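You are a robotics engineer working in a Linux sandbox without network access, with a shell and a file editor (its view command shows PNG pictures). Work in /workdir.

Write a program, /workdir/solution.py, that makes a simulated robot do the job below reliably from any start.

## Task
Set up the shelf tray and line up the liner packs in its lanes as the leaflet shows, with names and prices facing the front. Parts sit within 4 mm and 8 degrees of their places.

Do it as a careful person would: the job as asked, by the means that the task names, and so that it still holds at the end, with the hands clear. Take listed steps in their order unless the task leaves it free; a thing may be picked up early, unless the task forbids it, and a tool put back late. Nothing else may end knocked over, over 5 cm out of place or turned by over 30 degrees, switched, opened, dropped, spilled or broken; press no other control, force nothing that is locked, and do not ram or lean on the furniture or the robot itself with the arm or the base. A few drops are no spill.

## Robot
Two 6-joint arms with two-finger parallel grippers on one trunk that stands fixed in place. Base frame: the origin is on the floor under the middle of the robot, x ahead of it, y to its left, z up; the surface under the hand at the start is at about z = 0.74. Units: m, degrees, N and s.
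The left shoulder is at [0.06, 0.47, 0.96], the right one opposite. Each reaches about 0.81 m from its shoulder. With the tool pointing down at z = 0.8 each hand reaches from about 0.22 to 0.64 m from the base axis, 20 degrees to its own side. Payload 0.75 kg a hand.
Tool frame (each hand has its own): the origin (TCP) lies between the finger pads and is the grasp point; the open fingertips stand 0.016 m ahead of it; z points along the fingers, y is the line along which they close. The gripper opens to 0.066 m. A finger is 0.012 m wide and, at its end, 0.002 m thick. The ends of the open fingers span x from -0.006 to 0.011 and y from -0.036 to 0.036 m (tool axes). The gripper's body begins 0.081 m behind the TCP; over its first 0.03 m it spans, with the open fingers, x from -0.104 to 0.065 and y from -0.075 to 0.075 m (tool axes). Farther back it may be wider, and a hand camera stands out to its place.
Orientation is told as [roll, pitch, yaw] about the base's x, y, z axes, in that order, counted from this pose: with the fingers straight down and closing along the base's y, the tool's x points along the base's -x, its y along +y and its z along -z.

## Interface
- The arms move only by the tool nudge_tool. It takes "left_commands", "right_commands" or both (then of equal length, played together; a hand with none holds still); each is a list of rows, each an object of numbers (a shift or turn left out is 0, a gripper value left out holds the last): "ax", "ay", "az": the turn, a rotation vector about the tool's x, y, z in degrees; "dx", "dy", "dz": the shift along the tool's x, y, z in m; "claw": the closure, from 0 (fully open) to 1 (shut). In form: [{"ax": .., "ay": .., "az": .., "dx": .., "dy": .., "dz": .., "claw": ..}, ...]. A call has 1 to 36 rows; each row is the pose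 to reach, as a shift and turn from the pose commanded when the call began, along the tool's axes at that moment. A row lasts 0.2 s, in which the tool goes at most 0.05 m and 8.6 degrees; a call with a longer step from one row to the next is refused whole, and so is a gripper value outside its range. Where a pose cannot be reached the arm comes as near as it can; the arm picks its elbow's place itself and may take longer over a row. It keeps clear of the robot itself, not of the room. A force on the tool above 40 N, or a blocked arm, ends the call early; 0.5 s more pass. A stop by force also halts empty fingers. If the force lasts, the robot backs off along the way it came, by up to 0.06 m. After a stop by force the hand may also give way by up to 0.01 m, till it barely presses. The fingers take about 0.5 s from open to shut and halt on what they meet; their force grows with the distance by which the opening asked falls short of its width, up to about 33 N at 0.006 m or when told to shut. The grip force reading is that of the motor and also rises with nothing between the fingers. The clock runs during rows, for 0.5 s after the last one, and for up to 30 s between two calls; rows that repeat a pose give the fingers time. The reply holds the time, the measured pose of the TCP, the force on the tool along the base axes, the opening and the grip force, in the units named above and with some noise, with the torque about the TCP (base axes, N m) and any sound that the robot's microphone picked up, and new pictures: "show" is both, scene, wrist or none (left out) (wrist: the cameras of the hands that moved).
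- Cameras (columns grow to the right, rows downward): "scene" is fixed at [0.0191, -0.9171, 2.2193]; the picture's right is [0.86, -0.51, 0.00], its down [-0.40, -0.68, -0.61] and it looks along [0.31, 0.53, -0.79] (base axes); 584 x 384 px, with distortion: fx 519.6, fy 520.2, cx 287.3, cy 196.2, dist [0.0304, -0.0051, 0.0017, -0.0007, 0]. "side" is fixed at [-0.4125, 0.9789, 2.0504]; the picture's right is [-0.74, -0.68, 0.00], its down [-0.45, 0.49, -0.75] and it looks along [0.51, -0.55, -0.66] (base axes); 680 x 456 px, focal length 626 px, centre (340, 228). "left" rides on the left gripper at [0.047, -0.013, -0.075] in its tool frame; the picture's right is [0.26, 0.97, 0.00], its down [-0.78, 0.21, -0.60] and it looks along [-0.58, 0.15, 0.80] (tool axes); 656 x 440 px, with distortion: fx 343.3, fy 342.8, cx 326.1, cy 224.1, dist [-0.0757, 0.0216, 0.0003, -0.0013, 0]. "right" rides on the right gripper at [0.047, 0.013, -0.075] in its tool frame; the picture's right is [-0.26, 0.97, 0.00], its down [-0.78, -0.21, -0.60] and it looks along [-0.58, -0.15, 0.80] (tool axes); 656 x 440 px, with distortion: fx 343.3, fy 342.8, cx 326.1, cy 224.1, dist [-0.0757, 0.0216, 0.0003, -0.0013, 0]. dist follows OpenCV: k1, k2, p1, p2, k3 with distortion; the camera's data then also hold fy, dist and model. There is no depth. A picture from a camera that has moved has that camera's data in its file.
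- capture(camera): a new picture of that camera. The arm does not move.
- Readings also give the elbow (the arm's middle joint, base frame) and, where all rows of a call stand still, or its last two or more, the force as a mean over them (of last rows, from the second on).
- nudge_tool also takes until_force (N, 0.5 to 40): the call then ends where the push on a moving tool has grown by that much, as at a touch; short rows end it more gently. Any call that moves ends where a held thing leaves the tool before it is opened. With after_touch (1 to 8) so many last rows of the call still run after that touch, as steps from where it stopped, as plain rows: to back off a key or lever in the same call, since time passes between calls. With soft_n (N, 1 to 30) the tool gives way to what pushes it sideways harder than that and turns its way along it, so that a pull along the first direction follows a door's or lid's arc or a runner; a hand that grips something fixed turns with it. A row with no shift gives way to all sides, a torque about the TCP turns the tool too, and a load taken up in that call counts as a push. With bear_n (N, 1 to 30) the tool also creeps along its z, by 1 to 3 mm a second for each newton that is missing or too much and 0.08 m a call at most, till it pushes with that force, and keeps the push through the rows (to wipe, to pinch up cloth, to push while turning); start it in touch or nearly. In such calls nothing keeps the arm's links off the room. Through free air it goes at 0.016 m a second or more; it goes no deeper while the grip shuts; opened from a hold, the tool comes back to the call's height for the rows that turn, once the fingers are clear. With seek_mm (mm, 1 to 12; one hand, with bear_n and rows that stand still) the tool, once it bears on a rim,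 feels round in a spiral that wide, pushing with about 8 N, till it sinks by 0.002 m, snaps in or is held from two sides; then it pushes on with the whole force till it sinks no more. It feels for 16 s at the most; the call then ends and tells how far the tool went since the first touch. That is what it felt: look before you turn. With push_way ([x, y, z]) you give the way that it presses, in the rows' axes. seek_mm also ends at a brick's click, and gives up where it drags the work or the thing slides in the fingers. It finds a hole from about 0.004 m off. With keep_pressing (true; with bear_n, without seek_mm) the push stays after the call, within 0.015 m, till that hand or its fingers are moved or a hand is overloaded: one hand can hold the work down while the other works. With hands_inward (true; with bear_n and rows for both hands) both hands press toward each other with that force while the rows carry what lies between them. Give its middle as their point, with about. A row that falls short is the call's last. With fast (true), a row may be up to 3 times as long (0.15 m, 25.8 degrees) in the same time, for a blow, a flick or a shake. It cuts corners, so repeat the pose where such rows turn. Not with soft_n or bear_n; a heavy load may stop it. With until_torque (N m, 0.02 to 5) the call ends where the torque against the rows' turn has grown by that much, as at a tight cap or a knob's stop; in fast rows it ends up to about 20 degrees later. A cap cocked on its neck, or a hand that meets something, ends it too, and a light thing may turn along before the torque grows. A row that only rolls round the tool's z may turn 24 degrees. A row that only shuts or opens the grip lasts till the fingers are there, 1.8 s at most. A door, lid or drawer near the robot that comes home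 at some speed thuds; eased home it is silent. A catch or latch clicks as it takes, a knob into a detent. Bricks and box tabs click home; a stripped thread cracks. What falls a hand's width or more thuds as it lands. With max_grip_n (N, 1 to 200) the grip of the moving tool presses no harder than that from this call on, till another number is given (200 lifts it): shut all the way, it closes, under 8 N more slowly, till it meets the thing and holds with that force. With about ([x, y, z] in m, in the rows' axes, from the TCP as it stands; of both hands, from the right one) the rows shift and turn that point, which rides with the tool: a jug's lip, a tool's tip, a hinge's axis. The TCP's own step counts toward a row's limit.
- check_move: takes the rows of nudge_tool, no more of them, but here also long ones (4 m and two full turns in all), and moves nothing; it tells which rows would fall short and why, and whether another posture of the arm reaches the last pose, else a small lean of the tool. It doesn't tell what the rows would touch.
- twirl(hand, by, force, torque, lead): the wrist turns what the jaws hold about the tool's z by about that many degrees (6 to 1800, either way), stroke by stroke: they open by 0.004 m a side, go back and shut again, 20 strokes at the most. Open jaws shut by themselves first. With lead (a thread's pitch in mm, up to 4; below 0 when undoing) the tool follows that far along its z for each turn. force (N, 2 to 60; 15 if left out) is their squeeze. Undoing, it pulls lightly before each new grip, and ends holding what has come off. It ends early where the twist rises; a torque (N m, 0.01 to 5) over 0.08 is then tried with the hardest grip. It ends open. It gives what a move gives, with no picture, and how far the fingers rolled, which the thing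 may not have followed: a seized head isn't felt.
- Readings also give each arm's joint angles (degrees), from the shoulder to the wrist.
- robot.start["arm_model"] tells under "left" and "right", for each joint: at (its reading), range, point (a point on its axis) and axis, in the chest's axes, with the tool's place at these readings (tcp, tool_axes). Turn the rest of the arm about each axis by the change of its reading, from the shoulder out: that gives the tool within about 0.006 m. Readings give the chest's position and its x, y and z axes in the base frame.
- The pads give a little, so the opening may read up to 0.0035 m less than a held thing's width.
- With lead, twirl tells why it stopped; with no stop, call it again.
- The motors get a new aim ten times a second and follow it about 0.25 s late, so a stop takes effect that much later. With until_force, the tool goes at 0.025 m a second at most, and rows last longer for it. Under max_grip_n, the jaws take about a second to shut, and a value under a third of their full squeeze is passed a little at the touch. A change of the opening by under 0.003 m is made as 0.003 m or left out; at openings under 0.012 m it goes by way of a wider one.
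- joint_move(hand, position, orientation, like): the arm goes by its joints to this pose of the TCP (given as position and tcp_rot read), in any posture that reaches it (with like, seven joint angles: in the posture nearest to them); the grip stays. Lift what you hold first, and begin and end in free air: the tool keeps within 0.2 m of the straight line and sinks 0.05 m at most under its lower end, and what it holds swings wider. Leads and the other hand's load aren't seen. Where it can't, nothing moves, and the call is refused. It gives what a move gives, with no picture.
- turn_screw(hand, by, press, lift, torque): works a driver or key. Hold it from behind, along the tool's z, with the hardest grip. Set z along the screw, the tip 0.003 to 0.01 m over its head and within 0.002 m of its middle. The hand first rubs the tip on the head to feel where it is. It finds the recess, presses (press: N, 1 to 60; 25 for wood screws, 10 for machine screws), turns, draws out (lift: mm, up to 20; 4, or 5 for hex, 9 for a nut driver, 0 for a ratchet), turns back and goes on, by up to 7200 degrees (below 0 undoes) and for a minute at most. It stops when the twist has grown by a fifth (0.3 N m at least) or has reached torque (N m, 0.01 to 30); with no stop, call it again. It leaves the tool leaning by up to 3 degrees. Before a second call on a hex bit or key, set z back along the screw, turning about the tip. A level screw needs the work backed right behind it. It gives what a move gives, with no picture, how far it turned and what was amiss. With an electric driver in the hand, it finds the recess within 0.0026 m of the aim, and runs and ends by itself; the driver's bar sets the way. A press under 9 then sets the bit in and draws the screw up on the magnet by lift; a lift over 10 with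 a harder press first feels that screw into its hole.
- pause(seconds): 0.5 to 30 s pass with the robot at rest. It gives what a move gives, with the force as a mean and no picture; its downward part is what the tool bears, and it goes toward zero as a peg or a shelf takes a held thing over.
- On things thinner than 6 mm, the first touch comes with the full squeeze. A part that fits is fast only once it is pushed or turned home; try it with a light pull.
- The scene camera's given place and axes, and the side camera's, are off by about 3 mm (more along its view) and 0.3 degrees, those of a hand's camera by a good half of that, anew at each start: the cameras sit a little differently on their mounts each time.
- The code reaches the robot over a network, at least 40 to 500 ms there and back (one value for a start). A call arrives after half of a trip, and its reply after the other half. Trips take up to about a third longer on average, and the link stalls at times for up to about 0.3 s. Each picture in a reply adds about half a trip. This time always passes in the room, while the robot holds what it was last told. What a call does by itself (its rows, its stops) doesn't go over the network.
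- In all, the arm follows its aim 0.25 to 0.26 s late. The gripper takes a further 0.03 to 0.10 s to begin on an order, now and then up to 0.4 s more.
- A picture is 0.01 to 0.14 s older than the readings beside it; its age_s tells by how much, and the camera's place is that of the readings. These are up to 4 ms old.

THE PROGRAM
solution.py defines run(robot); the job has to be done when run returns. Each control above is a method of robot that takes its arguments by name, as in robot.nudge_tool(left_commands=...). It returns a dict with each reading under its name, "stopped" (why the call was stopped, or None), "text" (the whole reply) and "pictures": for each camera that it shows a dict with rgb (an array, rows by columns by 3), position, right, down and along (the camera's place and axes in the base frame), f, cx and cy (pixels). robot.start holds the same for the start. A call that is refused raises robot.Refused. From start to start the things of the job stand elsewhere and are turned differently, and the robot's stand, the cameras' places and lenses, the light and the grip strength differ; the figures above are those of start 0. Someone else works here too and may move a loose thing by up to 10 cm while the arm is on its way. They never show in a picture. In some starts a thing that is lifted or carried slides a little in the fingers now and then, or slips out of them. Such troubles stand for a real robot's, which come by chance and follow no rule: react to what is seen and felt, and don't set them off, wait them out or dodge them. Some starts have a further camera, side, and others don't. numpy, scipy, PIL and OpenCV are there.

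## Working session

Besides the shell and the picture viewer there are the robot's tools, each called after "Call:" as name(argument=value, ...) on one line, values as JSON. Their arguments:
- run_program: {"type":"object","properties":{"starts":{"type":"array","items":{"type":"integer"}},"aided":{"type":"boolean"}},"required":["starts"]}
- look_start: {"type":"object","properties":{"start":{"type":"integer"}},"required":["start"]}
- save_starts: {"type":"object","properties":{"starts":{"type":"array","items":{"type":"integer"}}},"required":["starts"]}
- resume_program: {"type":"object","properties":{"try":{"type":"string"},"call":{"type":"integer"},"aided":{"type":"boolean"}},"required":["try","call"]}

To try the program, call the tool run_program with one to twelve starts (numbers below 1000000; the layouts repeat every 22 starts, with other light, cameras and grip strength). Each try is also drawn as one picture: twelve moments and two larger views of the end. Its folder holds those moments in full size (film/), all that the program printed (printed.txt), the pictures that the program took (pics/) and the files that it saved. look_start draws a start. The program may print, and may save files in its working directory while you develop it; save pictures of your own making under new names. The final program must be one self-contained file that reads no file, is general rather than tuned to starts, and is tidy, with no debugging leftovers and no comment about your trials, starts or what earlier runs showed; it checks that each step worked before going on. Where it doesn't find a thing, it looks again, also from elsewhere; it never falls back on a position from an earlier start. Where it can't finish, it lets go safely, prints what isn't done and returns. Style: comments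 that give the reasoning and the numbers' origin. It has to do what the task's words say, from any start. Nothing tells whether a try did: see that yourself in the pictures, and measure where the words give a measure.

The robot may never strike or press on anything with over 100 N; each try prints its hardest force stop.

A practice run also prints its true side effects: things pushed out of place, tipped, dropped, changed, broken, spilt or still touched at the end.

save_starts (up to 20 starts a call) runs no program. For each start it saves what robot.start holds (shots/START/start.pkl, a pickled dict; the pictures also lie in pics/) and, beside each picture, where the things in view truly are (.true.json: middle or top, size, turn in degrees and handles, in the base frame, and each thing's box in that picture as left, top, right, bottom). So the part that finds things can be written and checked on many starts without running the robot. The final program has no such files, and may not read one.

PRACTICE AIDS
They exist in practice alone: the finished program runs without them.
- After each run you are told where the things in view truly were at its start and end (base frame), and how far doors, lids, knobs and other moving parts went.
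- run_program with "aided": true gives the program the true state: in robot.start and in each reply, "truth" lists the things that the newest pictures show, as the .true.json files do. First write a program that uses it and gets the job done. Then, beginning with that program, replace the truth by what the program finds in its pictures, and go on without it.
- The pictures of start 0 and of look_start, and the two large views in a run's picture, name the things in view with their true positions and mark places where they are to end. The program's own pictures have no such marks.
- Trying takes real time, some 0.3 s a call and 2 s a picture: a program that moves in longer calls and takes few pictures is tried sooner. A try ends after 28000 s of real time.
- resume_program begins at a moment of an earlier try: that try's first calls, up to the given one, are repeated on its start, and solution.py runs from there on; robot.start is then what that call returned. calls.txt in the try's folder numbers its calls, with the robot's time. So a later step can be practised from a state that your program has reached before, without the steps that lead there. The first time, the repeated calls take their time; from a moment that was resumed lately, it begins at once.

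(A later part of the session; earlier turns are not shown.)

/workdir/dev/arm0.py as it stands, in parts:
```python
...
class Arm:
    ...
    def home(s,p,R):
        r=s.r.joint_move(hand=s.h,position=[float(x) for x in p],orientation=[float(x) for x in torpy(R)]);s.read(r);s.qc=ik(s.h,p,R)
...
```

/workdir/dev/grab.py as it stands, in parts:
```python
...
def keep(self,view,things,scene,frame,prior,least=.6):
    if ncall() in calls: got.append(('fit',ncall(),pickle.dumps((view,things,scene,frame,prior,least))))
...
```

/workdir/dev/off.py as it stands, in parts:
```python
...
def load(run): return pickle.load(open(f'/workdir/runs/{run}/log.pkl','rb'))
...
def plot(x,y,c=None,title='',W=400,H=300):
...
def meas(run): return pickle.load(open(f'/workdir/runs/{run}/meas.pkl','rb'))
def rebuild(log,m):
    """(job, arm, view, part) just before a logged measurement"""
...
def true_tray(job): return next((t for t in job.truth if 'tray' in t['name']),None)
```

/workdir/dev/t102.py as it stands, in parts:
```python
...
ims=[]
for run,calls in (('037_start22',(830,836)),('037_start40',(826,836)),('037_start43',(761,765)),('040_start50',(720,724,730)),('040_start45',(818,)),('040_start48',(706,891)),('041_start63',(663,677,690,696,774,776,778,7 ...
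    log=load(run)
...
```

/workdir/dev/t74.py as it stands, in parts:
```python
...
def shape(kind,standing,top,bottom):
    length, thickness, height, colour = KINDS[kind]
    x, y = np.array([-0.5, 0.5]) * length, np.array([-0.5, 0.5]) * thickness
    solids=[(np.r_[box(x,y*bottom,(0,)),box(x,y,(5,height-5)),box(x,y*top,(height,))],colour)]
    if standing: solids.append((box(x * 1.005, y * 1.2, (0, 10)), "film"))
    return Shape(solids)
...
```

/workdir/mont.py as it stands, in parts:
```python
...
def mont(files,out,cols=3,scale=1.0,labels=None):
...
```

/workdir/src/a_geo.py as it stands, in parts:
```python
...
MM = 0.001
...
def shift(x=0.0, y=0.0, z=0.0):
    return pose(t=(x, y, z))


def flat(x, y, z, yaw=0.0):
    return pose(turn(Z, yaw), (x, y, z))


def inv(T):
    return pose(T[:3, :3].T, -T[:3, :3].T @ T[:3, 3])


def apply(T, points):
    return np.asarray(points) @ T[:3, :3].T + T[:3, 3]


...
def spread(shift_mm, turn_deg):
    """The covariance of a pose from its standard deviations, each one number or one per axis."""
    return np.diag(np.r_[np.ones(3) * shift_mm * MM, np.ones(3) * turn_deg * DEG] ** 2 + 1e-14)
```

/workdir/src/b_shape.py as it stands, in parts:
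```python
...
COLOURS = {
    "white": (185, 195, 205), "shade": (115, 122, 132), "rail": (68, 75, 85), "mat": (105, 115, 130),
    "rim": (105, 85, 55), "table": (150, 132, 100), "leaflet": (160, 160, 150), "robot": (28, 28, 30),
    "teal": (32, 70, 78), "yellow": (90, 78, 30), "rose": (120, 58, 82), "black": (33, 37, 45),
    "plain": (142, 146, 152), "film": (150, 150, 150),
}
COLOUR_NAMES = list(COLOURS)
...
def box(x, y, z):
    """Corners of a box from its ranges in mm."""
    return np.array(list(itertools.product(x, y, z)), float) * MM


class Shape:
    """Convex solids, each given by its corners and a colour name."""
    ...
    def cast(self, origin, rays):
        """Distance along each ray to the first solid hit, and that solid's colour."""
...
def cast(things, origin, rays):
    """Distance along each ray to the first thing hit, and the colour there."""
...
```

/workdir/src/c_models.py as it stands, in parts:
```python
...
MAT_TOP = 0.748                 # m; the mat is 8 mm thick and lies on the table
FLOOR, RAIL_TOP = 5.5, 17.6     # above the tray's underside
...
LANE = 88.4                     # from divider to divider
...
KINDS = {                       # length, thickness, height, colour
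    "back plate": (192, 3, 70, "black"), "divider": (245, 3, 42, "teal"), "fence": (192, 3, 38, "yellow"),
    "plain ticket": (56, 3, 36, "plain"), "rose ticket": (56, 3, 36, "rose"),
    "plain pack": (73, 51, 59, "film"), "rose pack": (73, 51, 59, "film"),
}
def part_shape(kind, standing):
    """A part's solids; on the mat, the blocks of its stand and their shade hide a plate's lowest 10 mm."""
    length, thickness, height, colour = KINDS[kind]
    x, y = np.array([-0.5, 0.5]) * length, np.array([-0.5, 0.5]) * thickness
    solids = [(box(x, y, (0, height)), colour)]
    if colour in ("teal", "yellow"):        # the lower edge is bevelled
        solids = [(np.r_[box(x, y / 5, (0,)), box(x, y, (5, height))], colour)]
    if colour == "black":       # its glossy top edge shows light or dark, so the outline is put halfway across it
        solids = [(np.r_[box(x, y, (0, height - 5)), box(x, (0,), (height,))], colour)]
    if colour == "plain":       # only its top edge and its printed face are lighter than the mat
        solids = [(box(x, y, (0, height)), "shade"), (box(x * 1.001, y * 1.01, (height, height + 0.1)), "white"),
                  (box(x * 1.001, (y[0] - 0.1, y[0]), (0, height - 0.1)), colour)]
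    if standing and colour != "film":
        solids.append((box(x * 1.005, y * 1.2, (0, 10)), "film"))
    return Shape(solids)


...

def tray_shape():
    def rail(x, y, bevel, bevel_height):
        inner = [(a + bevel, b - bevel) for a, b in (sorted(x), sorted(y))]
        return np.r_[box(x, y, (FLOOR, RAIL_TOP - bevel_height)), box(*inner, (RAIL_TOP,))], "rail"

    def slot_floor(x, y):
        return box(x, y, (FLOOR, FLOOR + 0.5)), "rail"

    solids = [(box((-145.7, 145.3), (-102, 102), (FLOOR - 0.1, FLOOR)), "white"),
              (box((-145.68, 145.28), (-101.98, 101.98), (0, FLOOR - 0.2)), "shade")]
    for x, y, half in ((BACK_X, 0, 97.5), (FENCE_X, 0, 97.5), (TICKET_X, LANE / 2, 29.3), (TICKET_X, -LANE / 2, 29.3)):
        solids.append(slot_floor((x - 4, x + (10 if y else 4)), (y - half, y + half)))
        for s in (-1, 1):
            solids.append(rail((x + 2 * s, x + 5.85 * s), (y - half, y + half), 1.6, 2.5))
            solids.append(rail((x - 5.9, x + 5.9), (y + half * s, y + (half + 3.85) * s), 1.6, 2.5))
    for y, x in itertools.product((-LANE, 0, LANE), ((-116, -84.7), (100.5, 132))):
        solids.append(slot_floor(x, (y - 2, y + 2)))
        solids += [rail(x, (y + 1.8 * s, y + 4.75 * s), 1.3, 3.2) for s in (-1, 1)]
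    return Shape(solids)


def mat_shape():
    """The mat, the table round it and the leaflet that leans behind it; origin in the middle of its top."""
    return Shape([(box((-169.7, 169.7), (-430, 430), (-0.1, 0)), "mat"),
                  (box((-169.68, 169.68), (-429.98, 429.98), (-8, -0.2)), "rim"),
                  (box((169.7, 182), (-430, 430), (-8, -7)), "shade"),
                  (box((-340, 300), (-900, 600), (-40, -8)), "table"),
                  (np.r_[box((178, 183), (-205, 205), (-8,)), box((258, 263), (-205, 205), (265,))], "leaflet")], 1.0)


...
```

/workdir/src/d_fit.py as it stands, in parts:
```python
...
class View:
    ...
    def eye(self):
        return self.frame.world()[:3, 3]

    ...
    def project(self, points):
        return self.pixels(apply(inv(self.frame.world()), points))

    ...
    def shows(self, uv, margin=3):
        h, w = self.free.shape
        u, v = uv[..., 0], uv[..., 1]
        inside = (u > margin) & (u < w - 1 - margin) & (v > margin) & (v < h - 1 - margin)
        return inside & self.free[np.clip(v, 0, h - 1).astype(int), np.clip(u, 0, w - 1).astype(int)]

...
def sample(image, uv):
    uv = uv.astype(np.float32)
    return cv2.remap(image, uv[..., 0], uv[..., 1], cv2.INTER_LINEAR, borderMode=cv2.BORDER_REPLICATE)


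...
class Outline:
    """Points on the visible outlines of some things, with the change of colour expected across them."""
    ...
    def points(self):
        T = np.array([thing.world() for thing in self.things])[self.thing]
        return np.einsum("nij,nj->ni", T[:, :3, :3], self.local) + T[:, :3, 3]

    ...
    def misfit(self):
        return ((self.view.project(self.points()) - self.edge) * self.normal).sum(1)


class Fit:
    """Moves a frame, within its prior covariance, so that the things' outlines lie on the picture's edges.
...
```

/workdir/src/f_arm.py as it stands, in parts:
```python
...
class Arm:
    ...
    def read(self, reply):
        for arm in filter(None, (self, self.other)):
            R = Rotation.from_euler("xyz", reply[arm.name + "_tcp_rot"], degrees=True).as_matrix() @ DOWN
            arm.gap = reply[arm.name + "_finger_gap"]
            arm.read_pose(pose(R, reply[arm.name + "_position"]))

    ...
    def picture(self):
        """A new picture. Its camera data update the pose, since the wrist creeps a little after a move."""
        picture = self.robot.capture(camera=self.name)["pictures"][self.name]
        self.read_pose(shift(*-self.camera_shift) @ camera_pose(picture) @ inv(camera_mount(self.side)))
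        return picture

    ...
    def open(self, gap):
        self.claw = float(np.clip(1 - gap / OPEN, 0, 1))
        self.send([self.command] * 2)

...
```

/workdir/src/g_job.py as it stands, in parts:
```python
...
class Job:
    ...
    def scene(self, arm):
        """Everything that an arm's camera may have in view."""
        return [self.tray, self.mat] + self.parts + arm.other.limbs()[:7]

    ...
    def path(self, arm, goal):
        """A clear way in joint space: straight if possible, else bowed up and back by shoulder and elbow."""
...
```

```bash
cd /workdir && time python3 dev/t102.py 2>&1 | tail -30
```

```text
37_start22 830 r got -0.3  -5.7:0.59/0.04/62   -2.7:0.70/0.20/64   -0.3:0.75/0.18/64    2.9:0.60/-0.01/59    5.8:0.74/0.30/58    8.0:0.66/0.11/55 
37_start22 836 r got  5.5  -6.0:0.56/0.01/115  -2.8:0.60/0.15/110  -0.4:0.73/0.23/108   5.3:0.75/0.31/92    5.6:0.73/0.32/95    8.0:0.61/0.10/88 
37_start40 826 l got  5.4  -5.7:0.61/0.00/47   -2.6:0.74/0.21/41   -0.8:0.79/0.20/41    5.0:0.84/0.37/33    5.5:0.86/0.43/28    9.0:0.62/-0.01/35 
37_start40 836 l got  5.6  -4.1:0.58/0.11/78   -1.2:0.82/0.28/72   -0.9:0.83/0.29/70    5.2:0.76/0.39/55    5.6:0.76/0.38/54    8.6:0.55/0.07/57 
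37_start43 761 r got  6.3  -5.9:0.52/-0.04/60   -2.4:0.65/0.18/52    0.0:0.79/0.24/51    3.2:0.56/-0.01/47    6.2:0.67/0.31/51    7.3:0.67/0.29/50 
37_start43 765 r got  6.1  -6.9:0.46/-0.03/113  -0.4:0.85/0.31/96   -0.2:0.83/0.31/95    4.3:0.54/0.16/82    6.1:0.75/0.34/78    6.9:0.76/0.33/78 
40_start50 720 r got -2.4  -6.0:0.57/-0.02/51   -2.5:0.77/0.29/47    0.0:0.79/0.13/39    3.1:0.70/-0.07/35    6.7:0.76/0.24/40    8.9:0.71/0.20/43 
40_start50 724 r got -3.7  -5.8:0.62/0.02/43   -3.4:0.75/0.29/43   -0.7:0.75/0.13/39    2.9:0.66/-0.05/40    5.8:0.77/0.25/36    8.2:0.72/0.17/42 
40_start50 730 r got -0.8  -5.2:0.46/0.04/92   -3.4:0.59/0.15/94   -0.7:0.78/0.19/87    5.5:0.76/0.28/76    5.8:0.75/0.27/74    8.0:0.59/0.13/71 
40_start45 818 l got -1.6  -6.1:0.63/-0.03/55   -1.8:0.75/0.23/55    0.6:0.74/0.12/57    3.4:0.70/0.09/49    6.5:0.77/0.30/48    8.0:0.68/0.24/49 
40_start48 706 r got -2.0  -6.0:0.34/0.01/21   -2.3:0.90/0.48/24   -0.9:0.84/0.44/20    3.0:0.38/-0.01/22    6.0:0.45/0.02/23    9.0:0.40/0.01/22 
40_start48 891 l got  0.5  -6.8:0.78/0.28/63    0.4:0.97/0.37/72    0.5:0.99/0.37/70    0.6:0.98/0.38/74    5.3:0.76/0.32/73    6.7:0.61/0.09/73 
41_start63 663 l got -2.7  -6.6:0.62/0.00/48   -2.8:0.69/0.28/45   -0.0:0.82/0.32/49    3.1:0.56/-0.05/47    6.8:0.73/0.28/47    7.4:0.71/0.34/47 
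41_start63 677 l got -2.8  -5.9:0.65/0.01/21   -2.8:0.67/0.07/21    0.0:0.94/0.49/21    2.5:0.81/0.29/21    6.1:0.66/0.07/22    9.1:0.59/0.09/28 
41_start63 690 l got -2.7  -6.1:0.74/0.07/17   -3.2:0.67/0.05/16    0.4:0.98/0.49/13    3.0:0.75/0.12/14    6.2:0.68/0.02/16    9.1:0.65/0.04/17 
41_start63 696 l got -0.8  -7.0:0.63/0.11/54   -0.9:0.89/0.40/51   -0.7:0.86/0.39/50    3.3:0.49/0.09/49    6.0:0.70/0.34/50    9.2:0.40/-0.04/50 
41_start63 774 l got -2.2  -6.1:0.57/-0.05/24   -2.4:0.77/0.37/24   -2.1:0.81/0.36/24    3.1:0.60/-0.09/21    6.0:0.58/-0.05/22    9.1:0.57/-0.08/24 
41_start63 776 l got  7.9  -6.9:0.59/0.08/165  -2.4:0.47/-0.02/163   0.2:0.66/0.26/161   1.5:0.53/0.24/163   7.8:0.71/0.37/164   7.9:0.72/0.38/163
41_start63 778 l got  8.3  -7.4:0.54/0.10/79    0.3:0.82/0.38/95    0.4:0.80/0.37/96    3.2:0.51/0.12/99    8.3:0.64/0.26/107   8.4:0.62/0.26/106
41_start63 782 l got  9.4  -7.6:0.43/0.02/162  -2.4:0.51/0.03/151   0.2:0.65/0.25/149   0.2:0.67/0.25/149   9.2:0.67/0.35/145   9.4:0.67/0.34/149
41_start57 719 l got  3.0  -4.1:0.44/0.17/208  -4.1:0.43/0.18/207   3.0:0.68/0.29/216   3.0:0.69/0.30/216   3.0:0.69/0.29/216  10.6:0.65/0.37/218
41_start57 730 l got  2.7  -4.3:0.52/0.18/172  -4.2:0.52/0.19/173   2.6:0.72/0.28/207   2.7:0.69/0.28/209   2.7:0.70/0.29/204  10.4:0.67/0.39/217
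41_start57 879 l got -1.0  -6.5:0.57/0.15/58   -1.5:0.83/0.35/65   -1.1:0.87/0.37/64    3.0:0.44/0.04/55    6.2:0.44/0.08/56    7.9:0.48/0.12/57 
40_start45 890 l got  0.7  -6.1:0.39/0.00/31   -1.5:0.65/0.43/34    0.6:0.82/0.52/34    1.4:0.88/0.53/29    5.8:0.36/0.01/31    9.0:0.50/0.07/32 
real	0m15.907s
user	0m17.549s
sys	0m1.098s
```

```bash
cd /workdir && cat > dev/t104.py <<'E'
# t104 run:call:dx ... draws the tray fit started at true+dx, full picture
exec(open('/workdir/dev/off.py').read())
sys.path.insert(0,'/workdir'); from mont import mont
ims=[];L=[]
for a in sys.argv[1:]:
    run,call,dx=a.split(':'); log=load(run)
    m=next(m for m in meas(run) if m['part'] is None and m['call']==int(call))
    job,arm,view,part=rebuild(log,m)
    t0=next(t for n,kw,r in log for t in r.get('truth',[]) if 'tray' in t['name']); tt=true_tray(job)
    true=(tt['centre'][0]-t0['centre'][0])/MM if tt else 0
    T=m['tray'].copy(); T[0,3]=job.home[0,3]+(true+float(dx))*MM; job.tray.T=T
    f=Fit(view,[job.tray],job.scene(arm),job.tray,spread((1,1,.4),(.1,.1,.3)),.0); o=f.outline
    im=cv2.resize((255*(np.clip(view.rgb,0,255)/255.)**0.7).astype('uint8'),None,fx=3,fy=3,interpolation=cv2.INTER_CUBIC)[...,::-1].copy()
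    mis=o.misfit(); uv=view.project(o.points())
    for i,p in enumerate(uv): cv2.circle(im,tuple(np.round((p*3+1)*16).astype(int)),24,(0,255,0) if abs(mis[i])<1.2 and o.clarity[i]>.3 else (0,0,255),-1,cv2.LINE_AA,4)
    c=(view.project(apply(job.tray.T,np.array([[-.13,0,.01]])))[0]*3).astype(int); x=np.clip(c[0]-450,0,im.shape[1]-900); y=np.clip(c[1]-400,0,im.shape[0]-800)
    ims.append(im[y:y+800,x:x+900]); L.append(f'{a} {f.share:.2f} {(job.tray.T[0,3]-job.home[0,3])/MM-true:.1f}')
mont(ims,'/workdir/v/a.png',2,1.0,L)
E
cat mont.py; python3 dev/t104.py 041_start63:776:0 041_start63:776:8 041_start57:719:0 037_start40:826:0
```

```text
import sys,cv2,numpy as np
def mont(files,out,cols=3,scale=1.0,labels=None):
    ims=[cv2.imread(f) if isinstance(f,str) else f for f in files]
    ims=[cv2.resize(i,None,fx=scale,fy=scale,interpolation=cv2.INTER_CUBIC if scale>1 else cv2.INTER_AREA) for i in ims]
    H=max(i.shape[0] for i in ims);W=max(i.shape[1] for i in ims)
    rows=(len(ims)+cols-1)//cols
    o=np.zeros((rows*H,cols*W,3),np.uint8)
    for k,i in enumerate(ims):
        r,c=divmod(k,cols);o[r*H:r*H+i.shape[0],c*W:c*W+i.shape[1]]=i
        l=labels[k] if labels else (files[k][-28:] if isinstance(files[k],str) else str(k))
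        cv2.putText(o,str(l),(c*W+3,r*H+14),0,0.45,(0,255,255),1)
    cv2.imwrite(out,o)
if __name__=='__main__':
    mont(sys.argv[4:],sys.argv[1],int(sys.argv[2]),float(sys.argv[3]))
```

View /workdir/v/a.png

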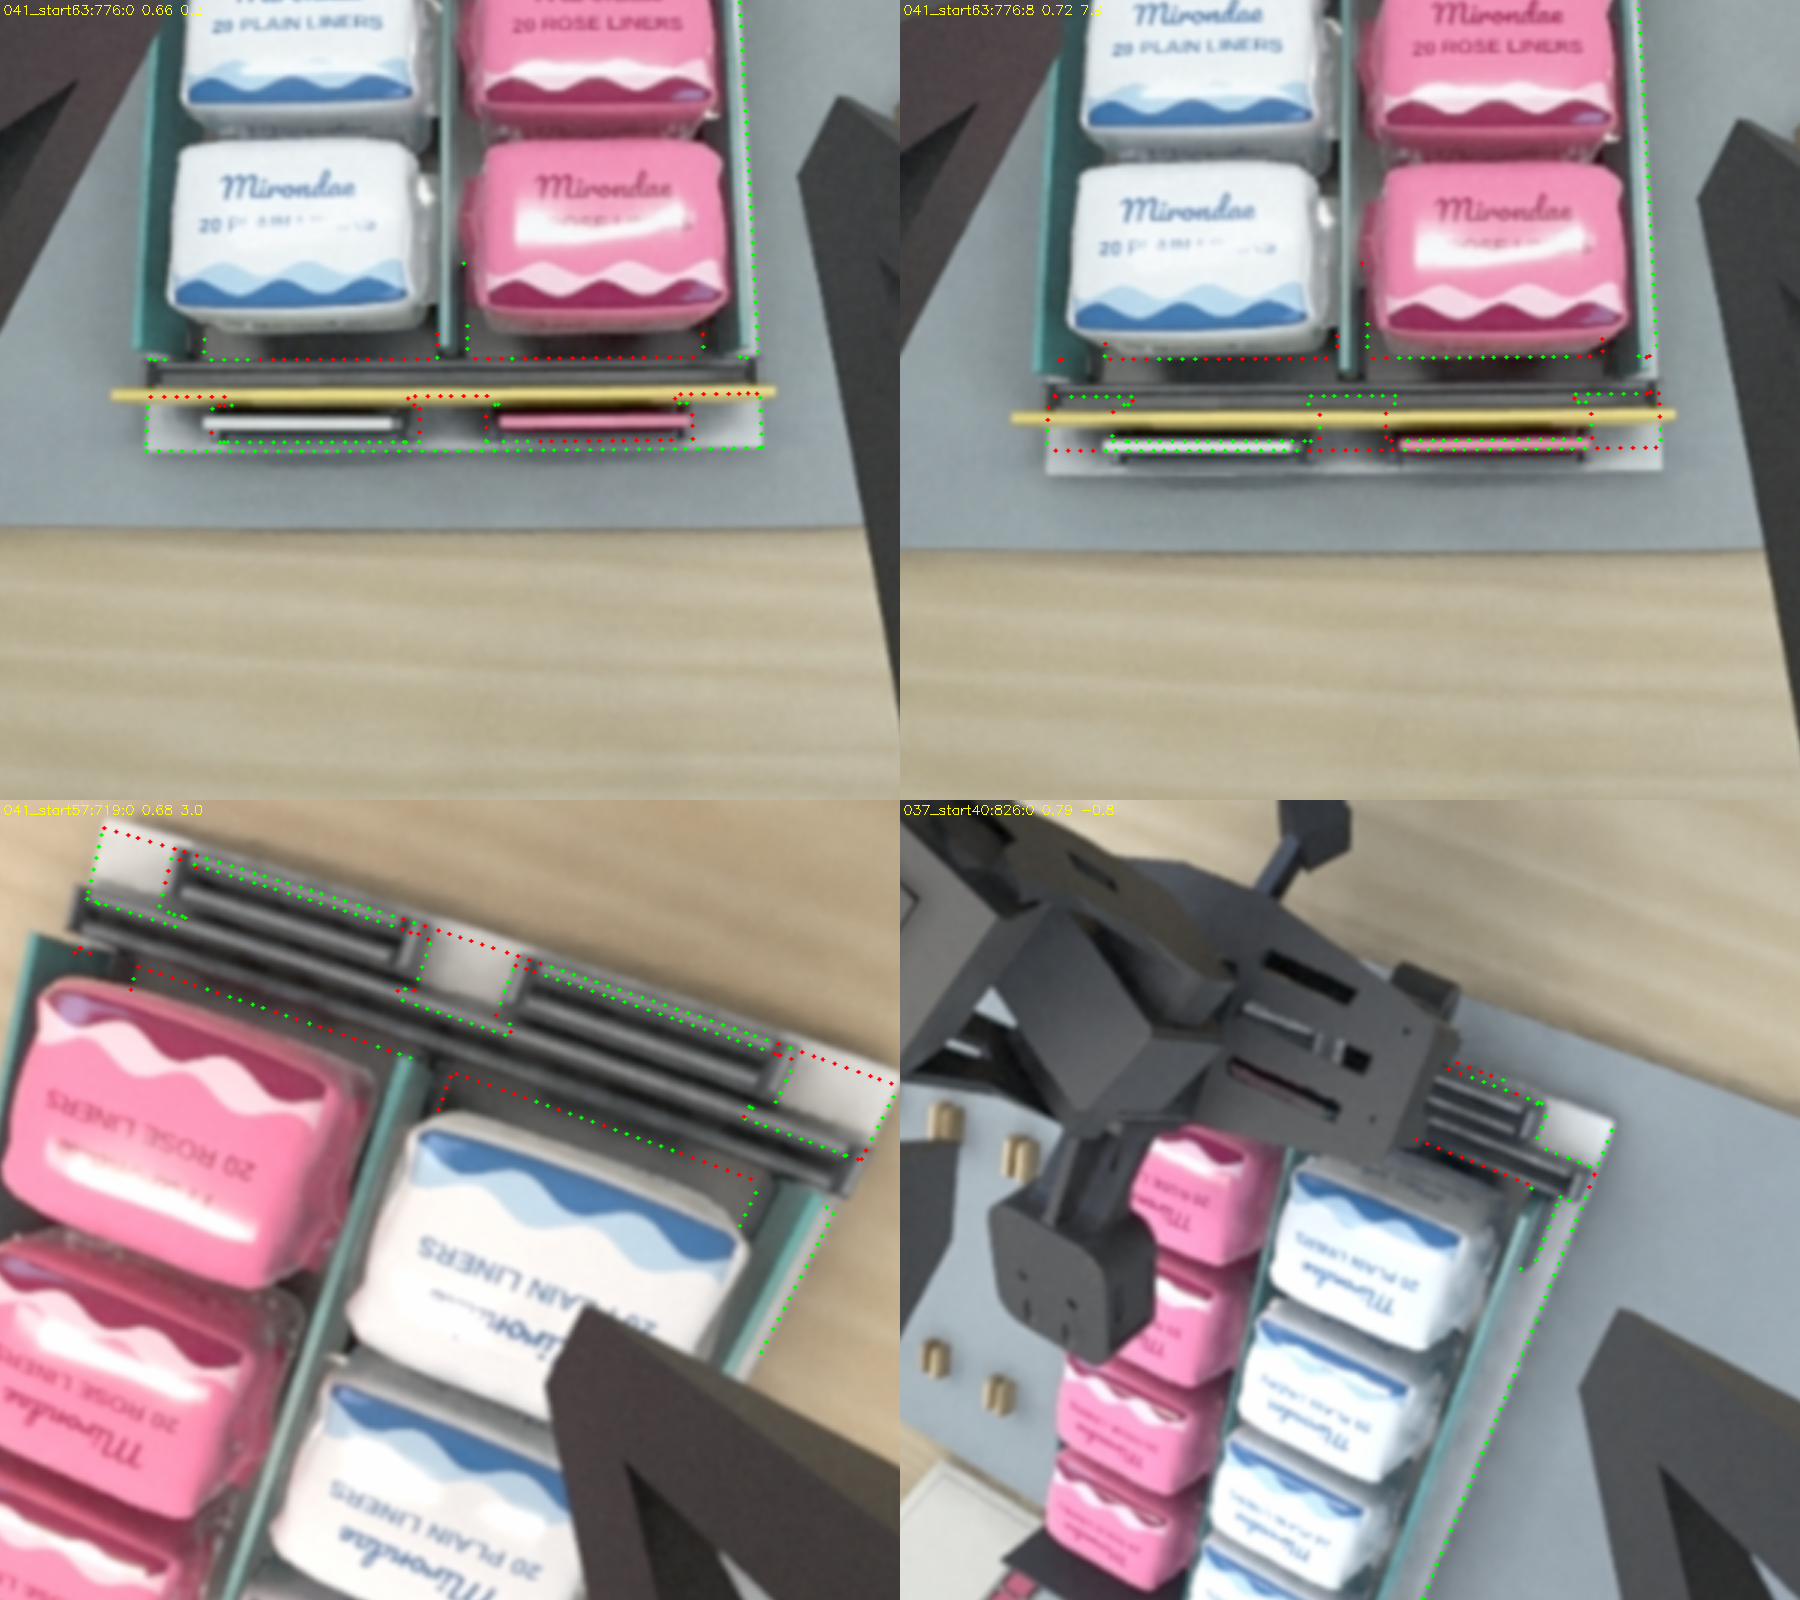

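```bash
cd /workdir && sed -n 70,125p src/b_shape.py && cat > dev/t105.py <<'E'
# coarse x scans for the tray
exec(open('/workdir/dev/off.py').read())
sys.path.insert(0,'/workdir'); from mont import mont
CASES=(('037_start22',(830,836)),('037_start40',(826,836)),('037_start43',(761,765)),('040_start50',(720,724,730)),('040_start45',(818,890)),('040_start48',(706,891)),('041_start63',(663,677,690,696,774,776,778,782)),('041_start57',(719,730,879)))
DX=np.arange(-12,12.1,.5)
def edge_scan(view,job,arm,blur):
    o=Outline(view,[job.tray],job.scene(arm)); P=o.points()
    im=cv2.GaussianBlur(np.log(view.rgb+10),(0,0),blur); way=o.contrast/(o.contrast**2).sum(1)[:,None]; out=[]
    for dx in DX:
        uv=view.project(P+dx*MM*job.tray.T[:3,0]); a=sample(im,uv[:,None]+np.array([-.5,.5])[:,None]*o.normal[:,None])
        out.append(np.clip(((a[:,1]-a[:,0])*way).sum(1)*blur/.4,-.15,.6).sum())
    return np.array(out)
def area_scan(view,job,arm):
    g=apply(job.tray.T,box(np.arange(-156,-119,1.5),np.arange(-100,101,3),(FLOOR,))); eye=view.eye()
    d,c=cast(job.scene(arm),eye,g-eye); keep=np.isin(c,[COLOUR_NAMES.index(n) for n in('white','rail','mat','table','shade','rim')])&view.shows(view.project(g))
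    if keep.sum()<50: return np.zeros(len(DX)),0
    P=eye+(g-eye)[keep]*d[keep,None]; e=np.array(list(COLOURS.values()),float)[c[keep]]
    e=e-e.mean(0)
    uv=view.project(P[None]+DX[:,None,None]*MM*job.tray.T[:3,0]); v=sample(view.rgb,uv); v=v-v.mean(1,keepdims=True)
    return (v*e).sum((1,2))/np.sqrt((v*v).sum((1,2))*(e*e).sum()+1e-9),keep.sum()
ims=[]
for run,calls in CASES:
    log=load(run)
    for m in meas(run):
        if m['part'] is None and m['call'] in calls:
            job,arm,view,part=rebuild(log,m); t0=next(t for n,kw,r in log for t in r.get('truth',[]) if 'tray' in t['name']); tt=true_tray(job)
            true=(tt['centre'][0]-t0['centre'][0])/MM if tt else 0
            T=m['tray'].copy(); T[0,3]=job.home[0,3]+true*MM; job.tray.T=T
            S=[edge_scan(view,job,arm,b) for b in (1.3,2.5,4)]; A,n=area_scan(view,job,arm)
            job.tray.T=T@shift(5*MM); A5,_=area_scan(view,job,arm)
            print(run[-10:],m['call'],[float(DX[s.argmax()]) for s in S],'area',DX[A.argmax()],round(A.max(),2),n,'from +5',DX[A5.argmax()]+5,round(A5.max(),2))
            S=[(s-s.min())/(np.ptp(s)+1e-9) for s in S]+[A]
            ims.append(plot(np.tile(DX,4),np.concatenate(S),np.repeat(range(4),len(DX)),f'{run[-10:]} {m["call"]}',300,200))
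mont(ims,'/workdir/v/a.png',6,1.0,['']*len(ims))
E
python3 dev/t105.py
```

```text
            t0 = (self.low[:, i] - origin[i]) / rays[:, i, None]
            t1 = (self.high[:, i] - origin[i]) / rays[:, i, None]
            near, far = np.maximum(near, np.minimum(t0, t1)), np.minimum(far, np.maximum(t0, t1))
        r, k = np.nonzero(near <= far)
        slope = (self.planes[k, :, :3] @ rays[r, :, None])[..., 0] + 1e-12
        t = -(self.planes[..., :3] @ origin + self.planes[..., 3])[k] / slope
        enter = np.where(slope < 0, t, -np.inf).max(1, initial=-np.inf)
        hit = np.nonzero((enter < np.where(slope > 0, t, np.inf).min(1, initial=np.inf)) & (enter > 0))[0]
        hit = hit[np.argsort(-enter[hit])]
        distance[r[hit]], colour[r[hit]] = enter[hit], self.colour[k[hit]]
        return distance, colour

    def clearance(self, points, enough):
        """A lower bound on the points' distance from the shape (negative inside), up to enough."""
        points = points[(np.abs(points - self.middle) < self.half + enough).all(1)]
        heights = points @ self.planes[..., :3].transpose(0, 2, 1) + self.planes[:, None, :, 3]
        return heights.max(2).min(initial=enough)


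class Frame:
    """A pose T in its parent frame, with a shape if it is a thing."""

    def __init__(self, T, parent=None, shape=None):
        self.T, self.parent, self.shape = T, parent, shape

    def world(self):
        return self.T if self.parent is None else self.parent.world() @ self.T

    def within(self, other):
        return self is other or (self.parent is not None and self.parent.within(other))

    def put(self, T, parent=None):
        """Sets the pose in the base frame, and the frame that it rides with from here on."""
        self.T, self.parent = T if parent is None else inv(parent.world()) @ T, parent


def cast(things, origin, rays):
    """Distance along each ray to the first thing hit, and the colour there."""
    distance, colour = np.full(len(rays), np.inf), np.full(len(rays), -1)
    for thing in things:
        T = thing.world()
        d, c = thing.shape.cast(apply(inv(T), origin), rays @ T[:3, :3])
        nearer = d < distance
        distance[nearer], colour[nearer] = d[nearer], c[nearer]
    return distance, colour


def clearance(movers, things, enough=0.02):
    """The least distance between two groups of things, up to enough."""
    for thing in things:
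        to_thing = inv(thing.world())
        for mover in movers:
            T, a, b = to_thing @ mover.world(), mover.shape, thing.shape
            if (np.abs(apply(T, a.middle) - b.middle) < b.half + np.abs(T[:3, :3]) @ a.half + enough).all():
                enough = min(b.clearance(apply(T, a.samples), enough), a.clearance(apply(inv(T), b.corners), enough))
    return enough
37_start22 830 [6.0, -2.5, -2.0] area -0.5 0.71 810 from +5 -0.5 0.64
37_start22 836 [5.5, -2.0, 0.0] area 0.0 0.74 1675 from +5 -0.5 0.74
37_start40 826 [5.0, 4.5, 3.5] area -1.0 0.76 549 from +5 -1.0 0.76
37_start40 836 [-1.5, 4.5, 3.5] area -0.5 0.81 1087 from +5 -0.5 0.81
37_start43 761 [6.5, 6.0, 5.5] area 0.5 0.78 806 from +5 0.5 0.68
37_start43 765 [-0.5, 5.5, 5.0] area 0.5 0.82 1675 from +5 0.5 0.82
40_start50 720 [-2.0, -2.5, -3.0] area 0.0 0.75 701 from +5 0.0 0.73
40_start50 724 [-3.5, -4.0, -4.5] area -1.5 0.75 707 from +5 -1.5 0.73
40_start50 730 [-2.0, -2.5, -0.5] area -0.5 0.74 1618 from +5 -0.5 0.72
40_start45 818 [7.0, 6.5, 6.0] area -0.5 0.71 771 from +5 -0.5 0.64
40_start45 890 [0.0, -0.5, -1.0] area 0.5 0.76 1497 from +5 0.5 0.76
40_start48 706 [-2.0, -2.0, -2.0] area -1.0 0.81 757 from +5 -1.0 0.78
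40_start48 891 [0.5, 0.5, 2.0] area 0.5 0.61 1075 from +5 0.5 0.66
41_start63 663 [-1.5, -1.5, 4.5] area 0.0 0.83 929 from +5 0.0 0.83
41_start63 677 [0.5, 0.0, 0.0] area 0.0 0.8 436 from +5 0.5 0.7
41_start63 690 [1.0, -0.5, -1.0] area 0.0 0.81 145 from +5 1.0 0.77
41_start63 696 [-0.5, 4.0, 0.5] area -1.0 0.55 1595 from +5 -1.0 0.55
41_start63 774 [-2.5, -3.5, -6.0] area -1.0 0.21 675 from +5 -1.5 0.24
41_start63 776 [7.5, 7.0, 6.5] area 8.5 0.52 1383 from +5 8.5 0.52
41_start63 778 [1.0, 1.0, 1.0] area 1.0 0.46 1235 from +5 1.0 0.36
41_start63 782 [8.5, 9.0, 8.5] area 10.0 0.49 1353 from +5 10.0 0.5
41_start57 719 [10.5, 2.0, 3.0] area 2.0 0.73 1633 from +5 0.0 0.71
41_start57 730 [10.5, 10.5, 3.0] area 1.5 0.74 1506 from +5 1.5 0.73
41_start57 879 [-0.5, -0.5, 1.0] area 0.0 0.75 1379 from +5 0.0 0.74
```

```bash
cd /workdir && cat > dev/t106.py <<'E'
# tray-fit variants judged by the error of the part measured in the same picture. usage: t106 lo hi step variants...
exec(open('/workdir/dev/off.py').read())
import sys,glob,os,collections,time
from multiprocessing import Pool
exec(open('/workdir/dev/variants.py').read())
lo,hi,stepn=map(int,sys.argv[1:4]); VS=sys.argv[4:]
def one(run):
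    M=meas(run); log=load(run); out=[]; n=0
    for a,m in zip(M,M[1:]):
        if a['part'] is not None or m['part'] is None or not m['ok'] or a['call']!=m['call']: continue
        b=m['before']; kind,T,tag,_=b['parts'][m['part']]; npl=sum(p is not None for p in b['places'])
        if not lo<=npl<=hi or tag is None: continue
        k=max(k for k in range(m['call']+1) if log[k][0]=='capture'); truth=log[k][2]['truth']
        tt=next((t for t in truth if 'tray' in t['name']),None)
        if not tt: continue
        TT=inv(flat(*tt['centre'][:2],MAT_TOP,tt['yaw']+90)); L=[apply(TT,np.array(t['centre'])) for t in truth if kind.split()[-1] in t['name']]
        def err(tray):
            c=apply(inv(tray)@m['T'],KINDS[kind][2]*MM/2*Z); return min((c-l for l in L),key=np.linalg.norm)/MM
        if not L or np.linalg.norm(err(m['tray']))>15: continue
        n+=1
        if n%stepn and np.abs(err(m['tray'])[0])<1.5: continue
        job,arm,view,_=rebuild(log,a); T0=job.tray.T; row={'log':(a['ok'],err(m['tray']),0)}
        for v in VS:
            name,_,dx=v.partition('@'); job.tray.T=T0@shift(float(dx or 0)*MM); t=time.process_time()
            ok=VARIANTS[name](job,view,arm); row[v]=(ok,err(job.tray.T),time.process_time()-t)
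        out.append((run,m['call'],kind,tag in (0,1),row))
    return out
runs=[os.path.basename(d) for pre in ('037','040','041') for d in sorted(glob.glob(f'/workdir/runs/{pre}_start*'))]
with Pool(2) as p: R=[r for rs in p.map(one,runs,1) for r in rs]
pickle.dump(R,open('/workdir/dev/t106.pkl','wb'))
for grp in ('pack','plate'):
  S=[r for r in R if r[2].endswith('pack')==(grp=='pack')]
  for v in ['log']+VS:
    A=np.array([r[4][v][1] for r in S]); ok=np.array([r[4][v][0] for r in S]); x=np.abs(A[:,0])*ok; w=np.argsort(-x)[:4]
    if len(S): print(grp,v.ljust(9),len(S),'fail',(~ok).sum(),'mean %.2f sd %.2f ysd %.2f'%(A[ok,0].mean(),A[ok,0].std(),A[ok,1].std()),'>1.5:',(x>1.5).sum(),'>2.5:',(x>2.5).sum(),'t %.2f'%np.mean([r[4][v][2] for r in S]),[(S[i][0][1:3]+'_'+S[i][0][9:],S[i][1],round(float(A[i,0]),1)) for i in w])
E
cat > dev/variants.py <<'E'
import inspect
_src=open('/workdir/src/c_models.py').read(); _a=_src.index('def tray_shape'); _b=_src.index('def mat_shape')
def shape_with(extra):
    g=dict(globals()); exec(_src[_a:_b].replace('    return Shape(solids)','    solids+=EXTRA\n    return Shape(solids)'),g); g['EXTRA']=extra; return g['tray_shape']()
PLAIN=shape_with([])
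STRIP=[(box((-145.75,-142.6),(y-33.2,y+33.2),(FLOOR,FLOOR+0.1)),'shade') for y in (LANE/2,-LANE/2)]
STRIPPED=shape_with(STRIP)
DARK=shape_with(STRIP+[(box((-116.2,-105),(-90,90),(FLOOR,FLOOR+0.1)),'shade')])
def edges(job,view,arm,steps=((1,0.3,0.62),(5,1.5,0.68),(40,5,0.76))):
    return any(Fit(view,[job.tray],job.scene(arm),job.tray,spread((mm,mm,0.4),(0.1,0.1,degrees)),least).good for mm,degrees,least in steps)
def area(job,view,arm,least=0.6):
    g=apply(job.tray.T,box(np.arange(-156,-119,1.5),np.arange(-100,101,3),(FLOOR,))); eye=view.eye()
    d,c=cast(job.scene(arm),eye,g-eye); keep=np.isin(c,[COLOUR_NAMES.index(n) for n in('white','rail','mat','table','shade','rim')])&view.shows(view.project(g))
    if keep.sum()<100: return False
    P=eye+(g-eye)[keep]*d[keep,None]; e=np.array(list(COLOURS.values()),float)[c[keep]]; e=e-e.mean(0)
    D=box(np.arange(-12,12.1,.5),np.arange(-4,4.1,1),(0,))
    v=sample(view.rgb,view.project(P[None]+(D@job.tray.T[:3,:3].T)[:,None])); v=v-v.mean(1,keepdims=True)
    s=(v*e).sum((1,2))/np.sqrt((v*v).sum((1,2))*(e*e).sum()+1e-9)
    if s.max()>least: job.tray.T=job.tray.T@shift(*D[s.argmax()]); return True
def make(shape,use_area):
    def f(job,view,arm):
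        job.tray.shape=shape; T=job.tray.T
        if use_area: area(job,view,arm)
        ok=edges(job,view,arm)
        if not ok: job.tray.T=T
        return ok
    return f
VARIANTS=dict(v0=make(PLAIN,0),strip=make(STRIPPED,0),dark=make(DARK,0),area=make(PLAIN,1),astrip=make(STRIPPED,1),adark=make(DARK,1))
E
export OMP_NUM_THREADS=1 OPENBLAS_NUM_THREADS=1; time python3 dev/t106.py 12 15 3 strip dark area astrip adark
```

```text
pack log       254 fail 7 mean -0.02 sd 1.30 ysd 0.84 >1.5: 27 >2.5: 9 t 0.00 [('41_63', 782, -9.5), ('41_63', 778, -8.1), ('41_63', 776, -7.3), ('41_57', 719, -3.7)]
pack strip     254 fail 17 mean 0.10 sd 1.03 ysd 0.84 >1.5: 21 >2.5: 7 t 0.08 [('37_22', 735, 5.6), ('37_37', 592, 4.7), ('41_57', 730, -3.8), ('41_57', 719, -3.8)]
pack dark      254 fail 5 mean -0.02 sd 1.00 ysd 0.83 >1.5: 20 >2.5: 5 t 0.07 [('41_63', 778, -7.9), ('41_57', 730, -3.8), ('40_53', 597, -3.7), ('41_68', 657, 2.6)]
pack area      254 fail 8 mean -0.03 sd 1.28 ysd 0.85 >1.5: 24 >2.5: 8 t 0.11 [('41_63', 782, -9.5), ('41_63', 778, -8.1), ('41_63', 776, -7.3), ('41_57', 719, -3.7)]
pack astrip    254 fail 18 mean 0.19 sd 1.51 ysd 0.86 >1.5: 34 >2.5: 17 t 0.13 [('40_47', 830, 8.1), ('40_53', 750, 7.9), ('37_42', 785, 7.5), ('41_68', 835, 5.9)]
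pack adark     254 fail 5 mean 0.02 sd 1.17 ysd 0.84 >1.5: 31 >2.5: 14 t 0.11 [('41_63', 778, -7.9), ('41_57', 719, -3.8), ('41_57', 730, -3.7), ('40_53', 597, -3.7)]
plate log       179 fail 1 mean -0.27 sd 1.16 ysd 0.80 >1.5: 32 >2.5: 10 t 0.00 [('41_63', 698, 6.2), ('41_63', 696, 3.2), ('40_48', 951, -3.1), ('40_48', 921, -3.1)]
plate strip     179 fail 0 mean -0.30 sd 1.29 ysd 0.82 >1.5: 33 >2.5: 9 t 0.06 [('41_63', 788, -6.7), ('41_63', 698, 6.3), ('41_63', 696, 5.4), ('40_48', 921, -3.2)]
plate dark      179 fail 0 mean -0.33 sd 1.27 ysd 0.82 >1.5: 31 >2.5: 9 t 0.06 [('41_63', 788, -6.6), ('41_63', 698, 6.3), ('41_63', 696, 5.3), ('40_48', 921, -3.2)]
plate area      179 fail 1 mean -0.37 sd 1.11 ysd 0.80 >1.5: 31 >2.5: 11 t 0.11 [('41_63', 698, 5.9), ('41_63', 696, 3.2), ('40_48', 951, -3.2), ('40_48', 921, -3.1)]
plate astrip    179 fail 1 mean -0.36 sd 1.18 ysd 0.79 >1.5: 28 >2.5: 11 t 0.10 [('41_63', 698, 6.1), ('41_63', 696, 5.4), ('40_48', 951, -3.2), ('40_48', 921, -3.2)]
plate adark     179 fail 0 mean -0.39 sd 1.15 ysd 0.82 >1.5: 28 >2.5: 11 t 0.10 [('41_63', 698, 6.1), ('41_63', 696, 5.3), ('40_48', 951, -3.2), ('40_48', 921, -3.2)]
real	2m1.689s
user	3m50.203s
sys	0m9.067s
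```

```bash
cd /workdir && cat >> dev/variants.py <<'E'
def only(shape):
    def f(job,view,arm):
        job.tray.shape=shape; return bool(area(job,view,arm,0.3))
    return f
VARIANTS.update(only=only(PLAIN),onlys=only(STRIPPED))
E
export OMP_NUM_THREADS=1 OPENBLAS_NUM_THREADS=1; time python3 dev/t106.py 12 15 3 only onlys; python3 dev/t104.py 040_start47:830:0 041_start57:719:0 040_start53:597:0 041_start63:778:0
```

```text
pack log       254 fail 7 mean -0.02 sd 1.30 ysd 0.84 >1.5: 27 >2.5: 9 t 0.00 [('41_63', 782, -9.5), ('41_63', 778, -8.1), ('41_63', 776, -7.3), ('41_57', 719, -3.7)]
pack only      254 fail 2 mean -0.04 sd 1.52 ysd 1.20 >1.5: 45 >2.5: 11 t 0.04 [('41_63', 782, -10.0), ('37_22', 735, 9.6), ('41_63', 776, -7.9), ('40_48', 849, -5.9)]
pack onlys     254 fail 2 mean 0.09 sd 1.47 ysd 1.19 >1.5: 50 >2.5: 13 t 0.04 [('41_63', 782, -9.5), ('41_63', 776, -7.9), ('37_22', 735, 7.1), ('41_63', 778, 4.5)]
plate log       179 fail 1 mean -0.27 sd 1.16 ysd 0.80 >1.5: 32 >2.5: 10 t 0.00 [('41_63', 698, 6.2), ('41_63', 696, 3.2), ('40_48', 951, -3.1), ('40_48', 921, -3.1)]
plate only      179 fail 0 mean -0.55 sd 1.30 ysd 1.12 >1.5: 35 >2.5: 11 t 0.04 [('41_63', 790, -8.6), ('41_63', 698, 5.7), ('40_48', 951, -3.9), ('40_48', 921, -3.7)]
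plate onlys     179 fail 0 mean -0.47 sd 1.20 ysd 1.10 >1.5: 35 >2.5: 12 t 0.04 [('41_63', 698, 6.2), ('41_63', 696, 3.8), ('40_48', 951, -3.4), ('40_48', 891, -3.3)]
real	0m36.981s
user	1m7.147s
sys	0m4.293s
```

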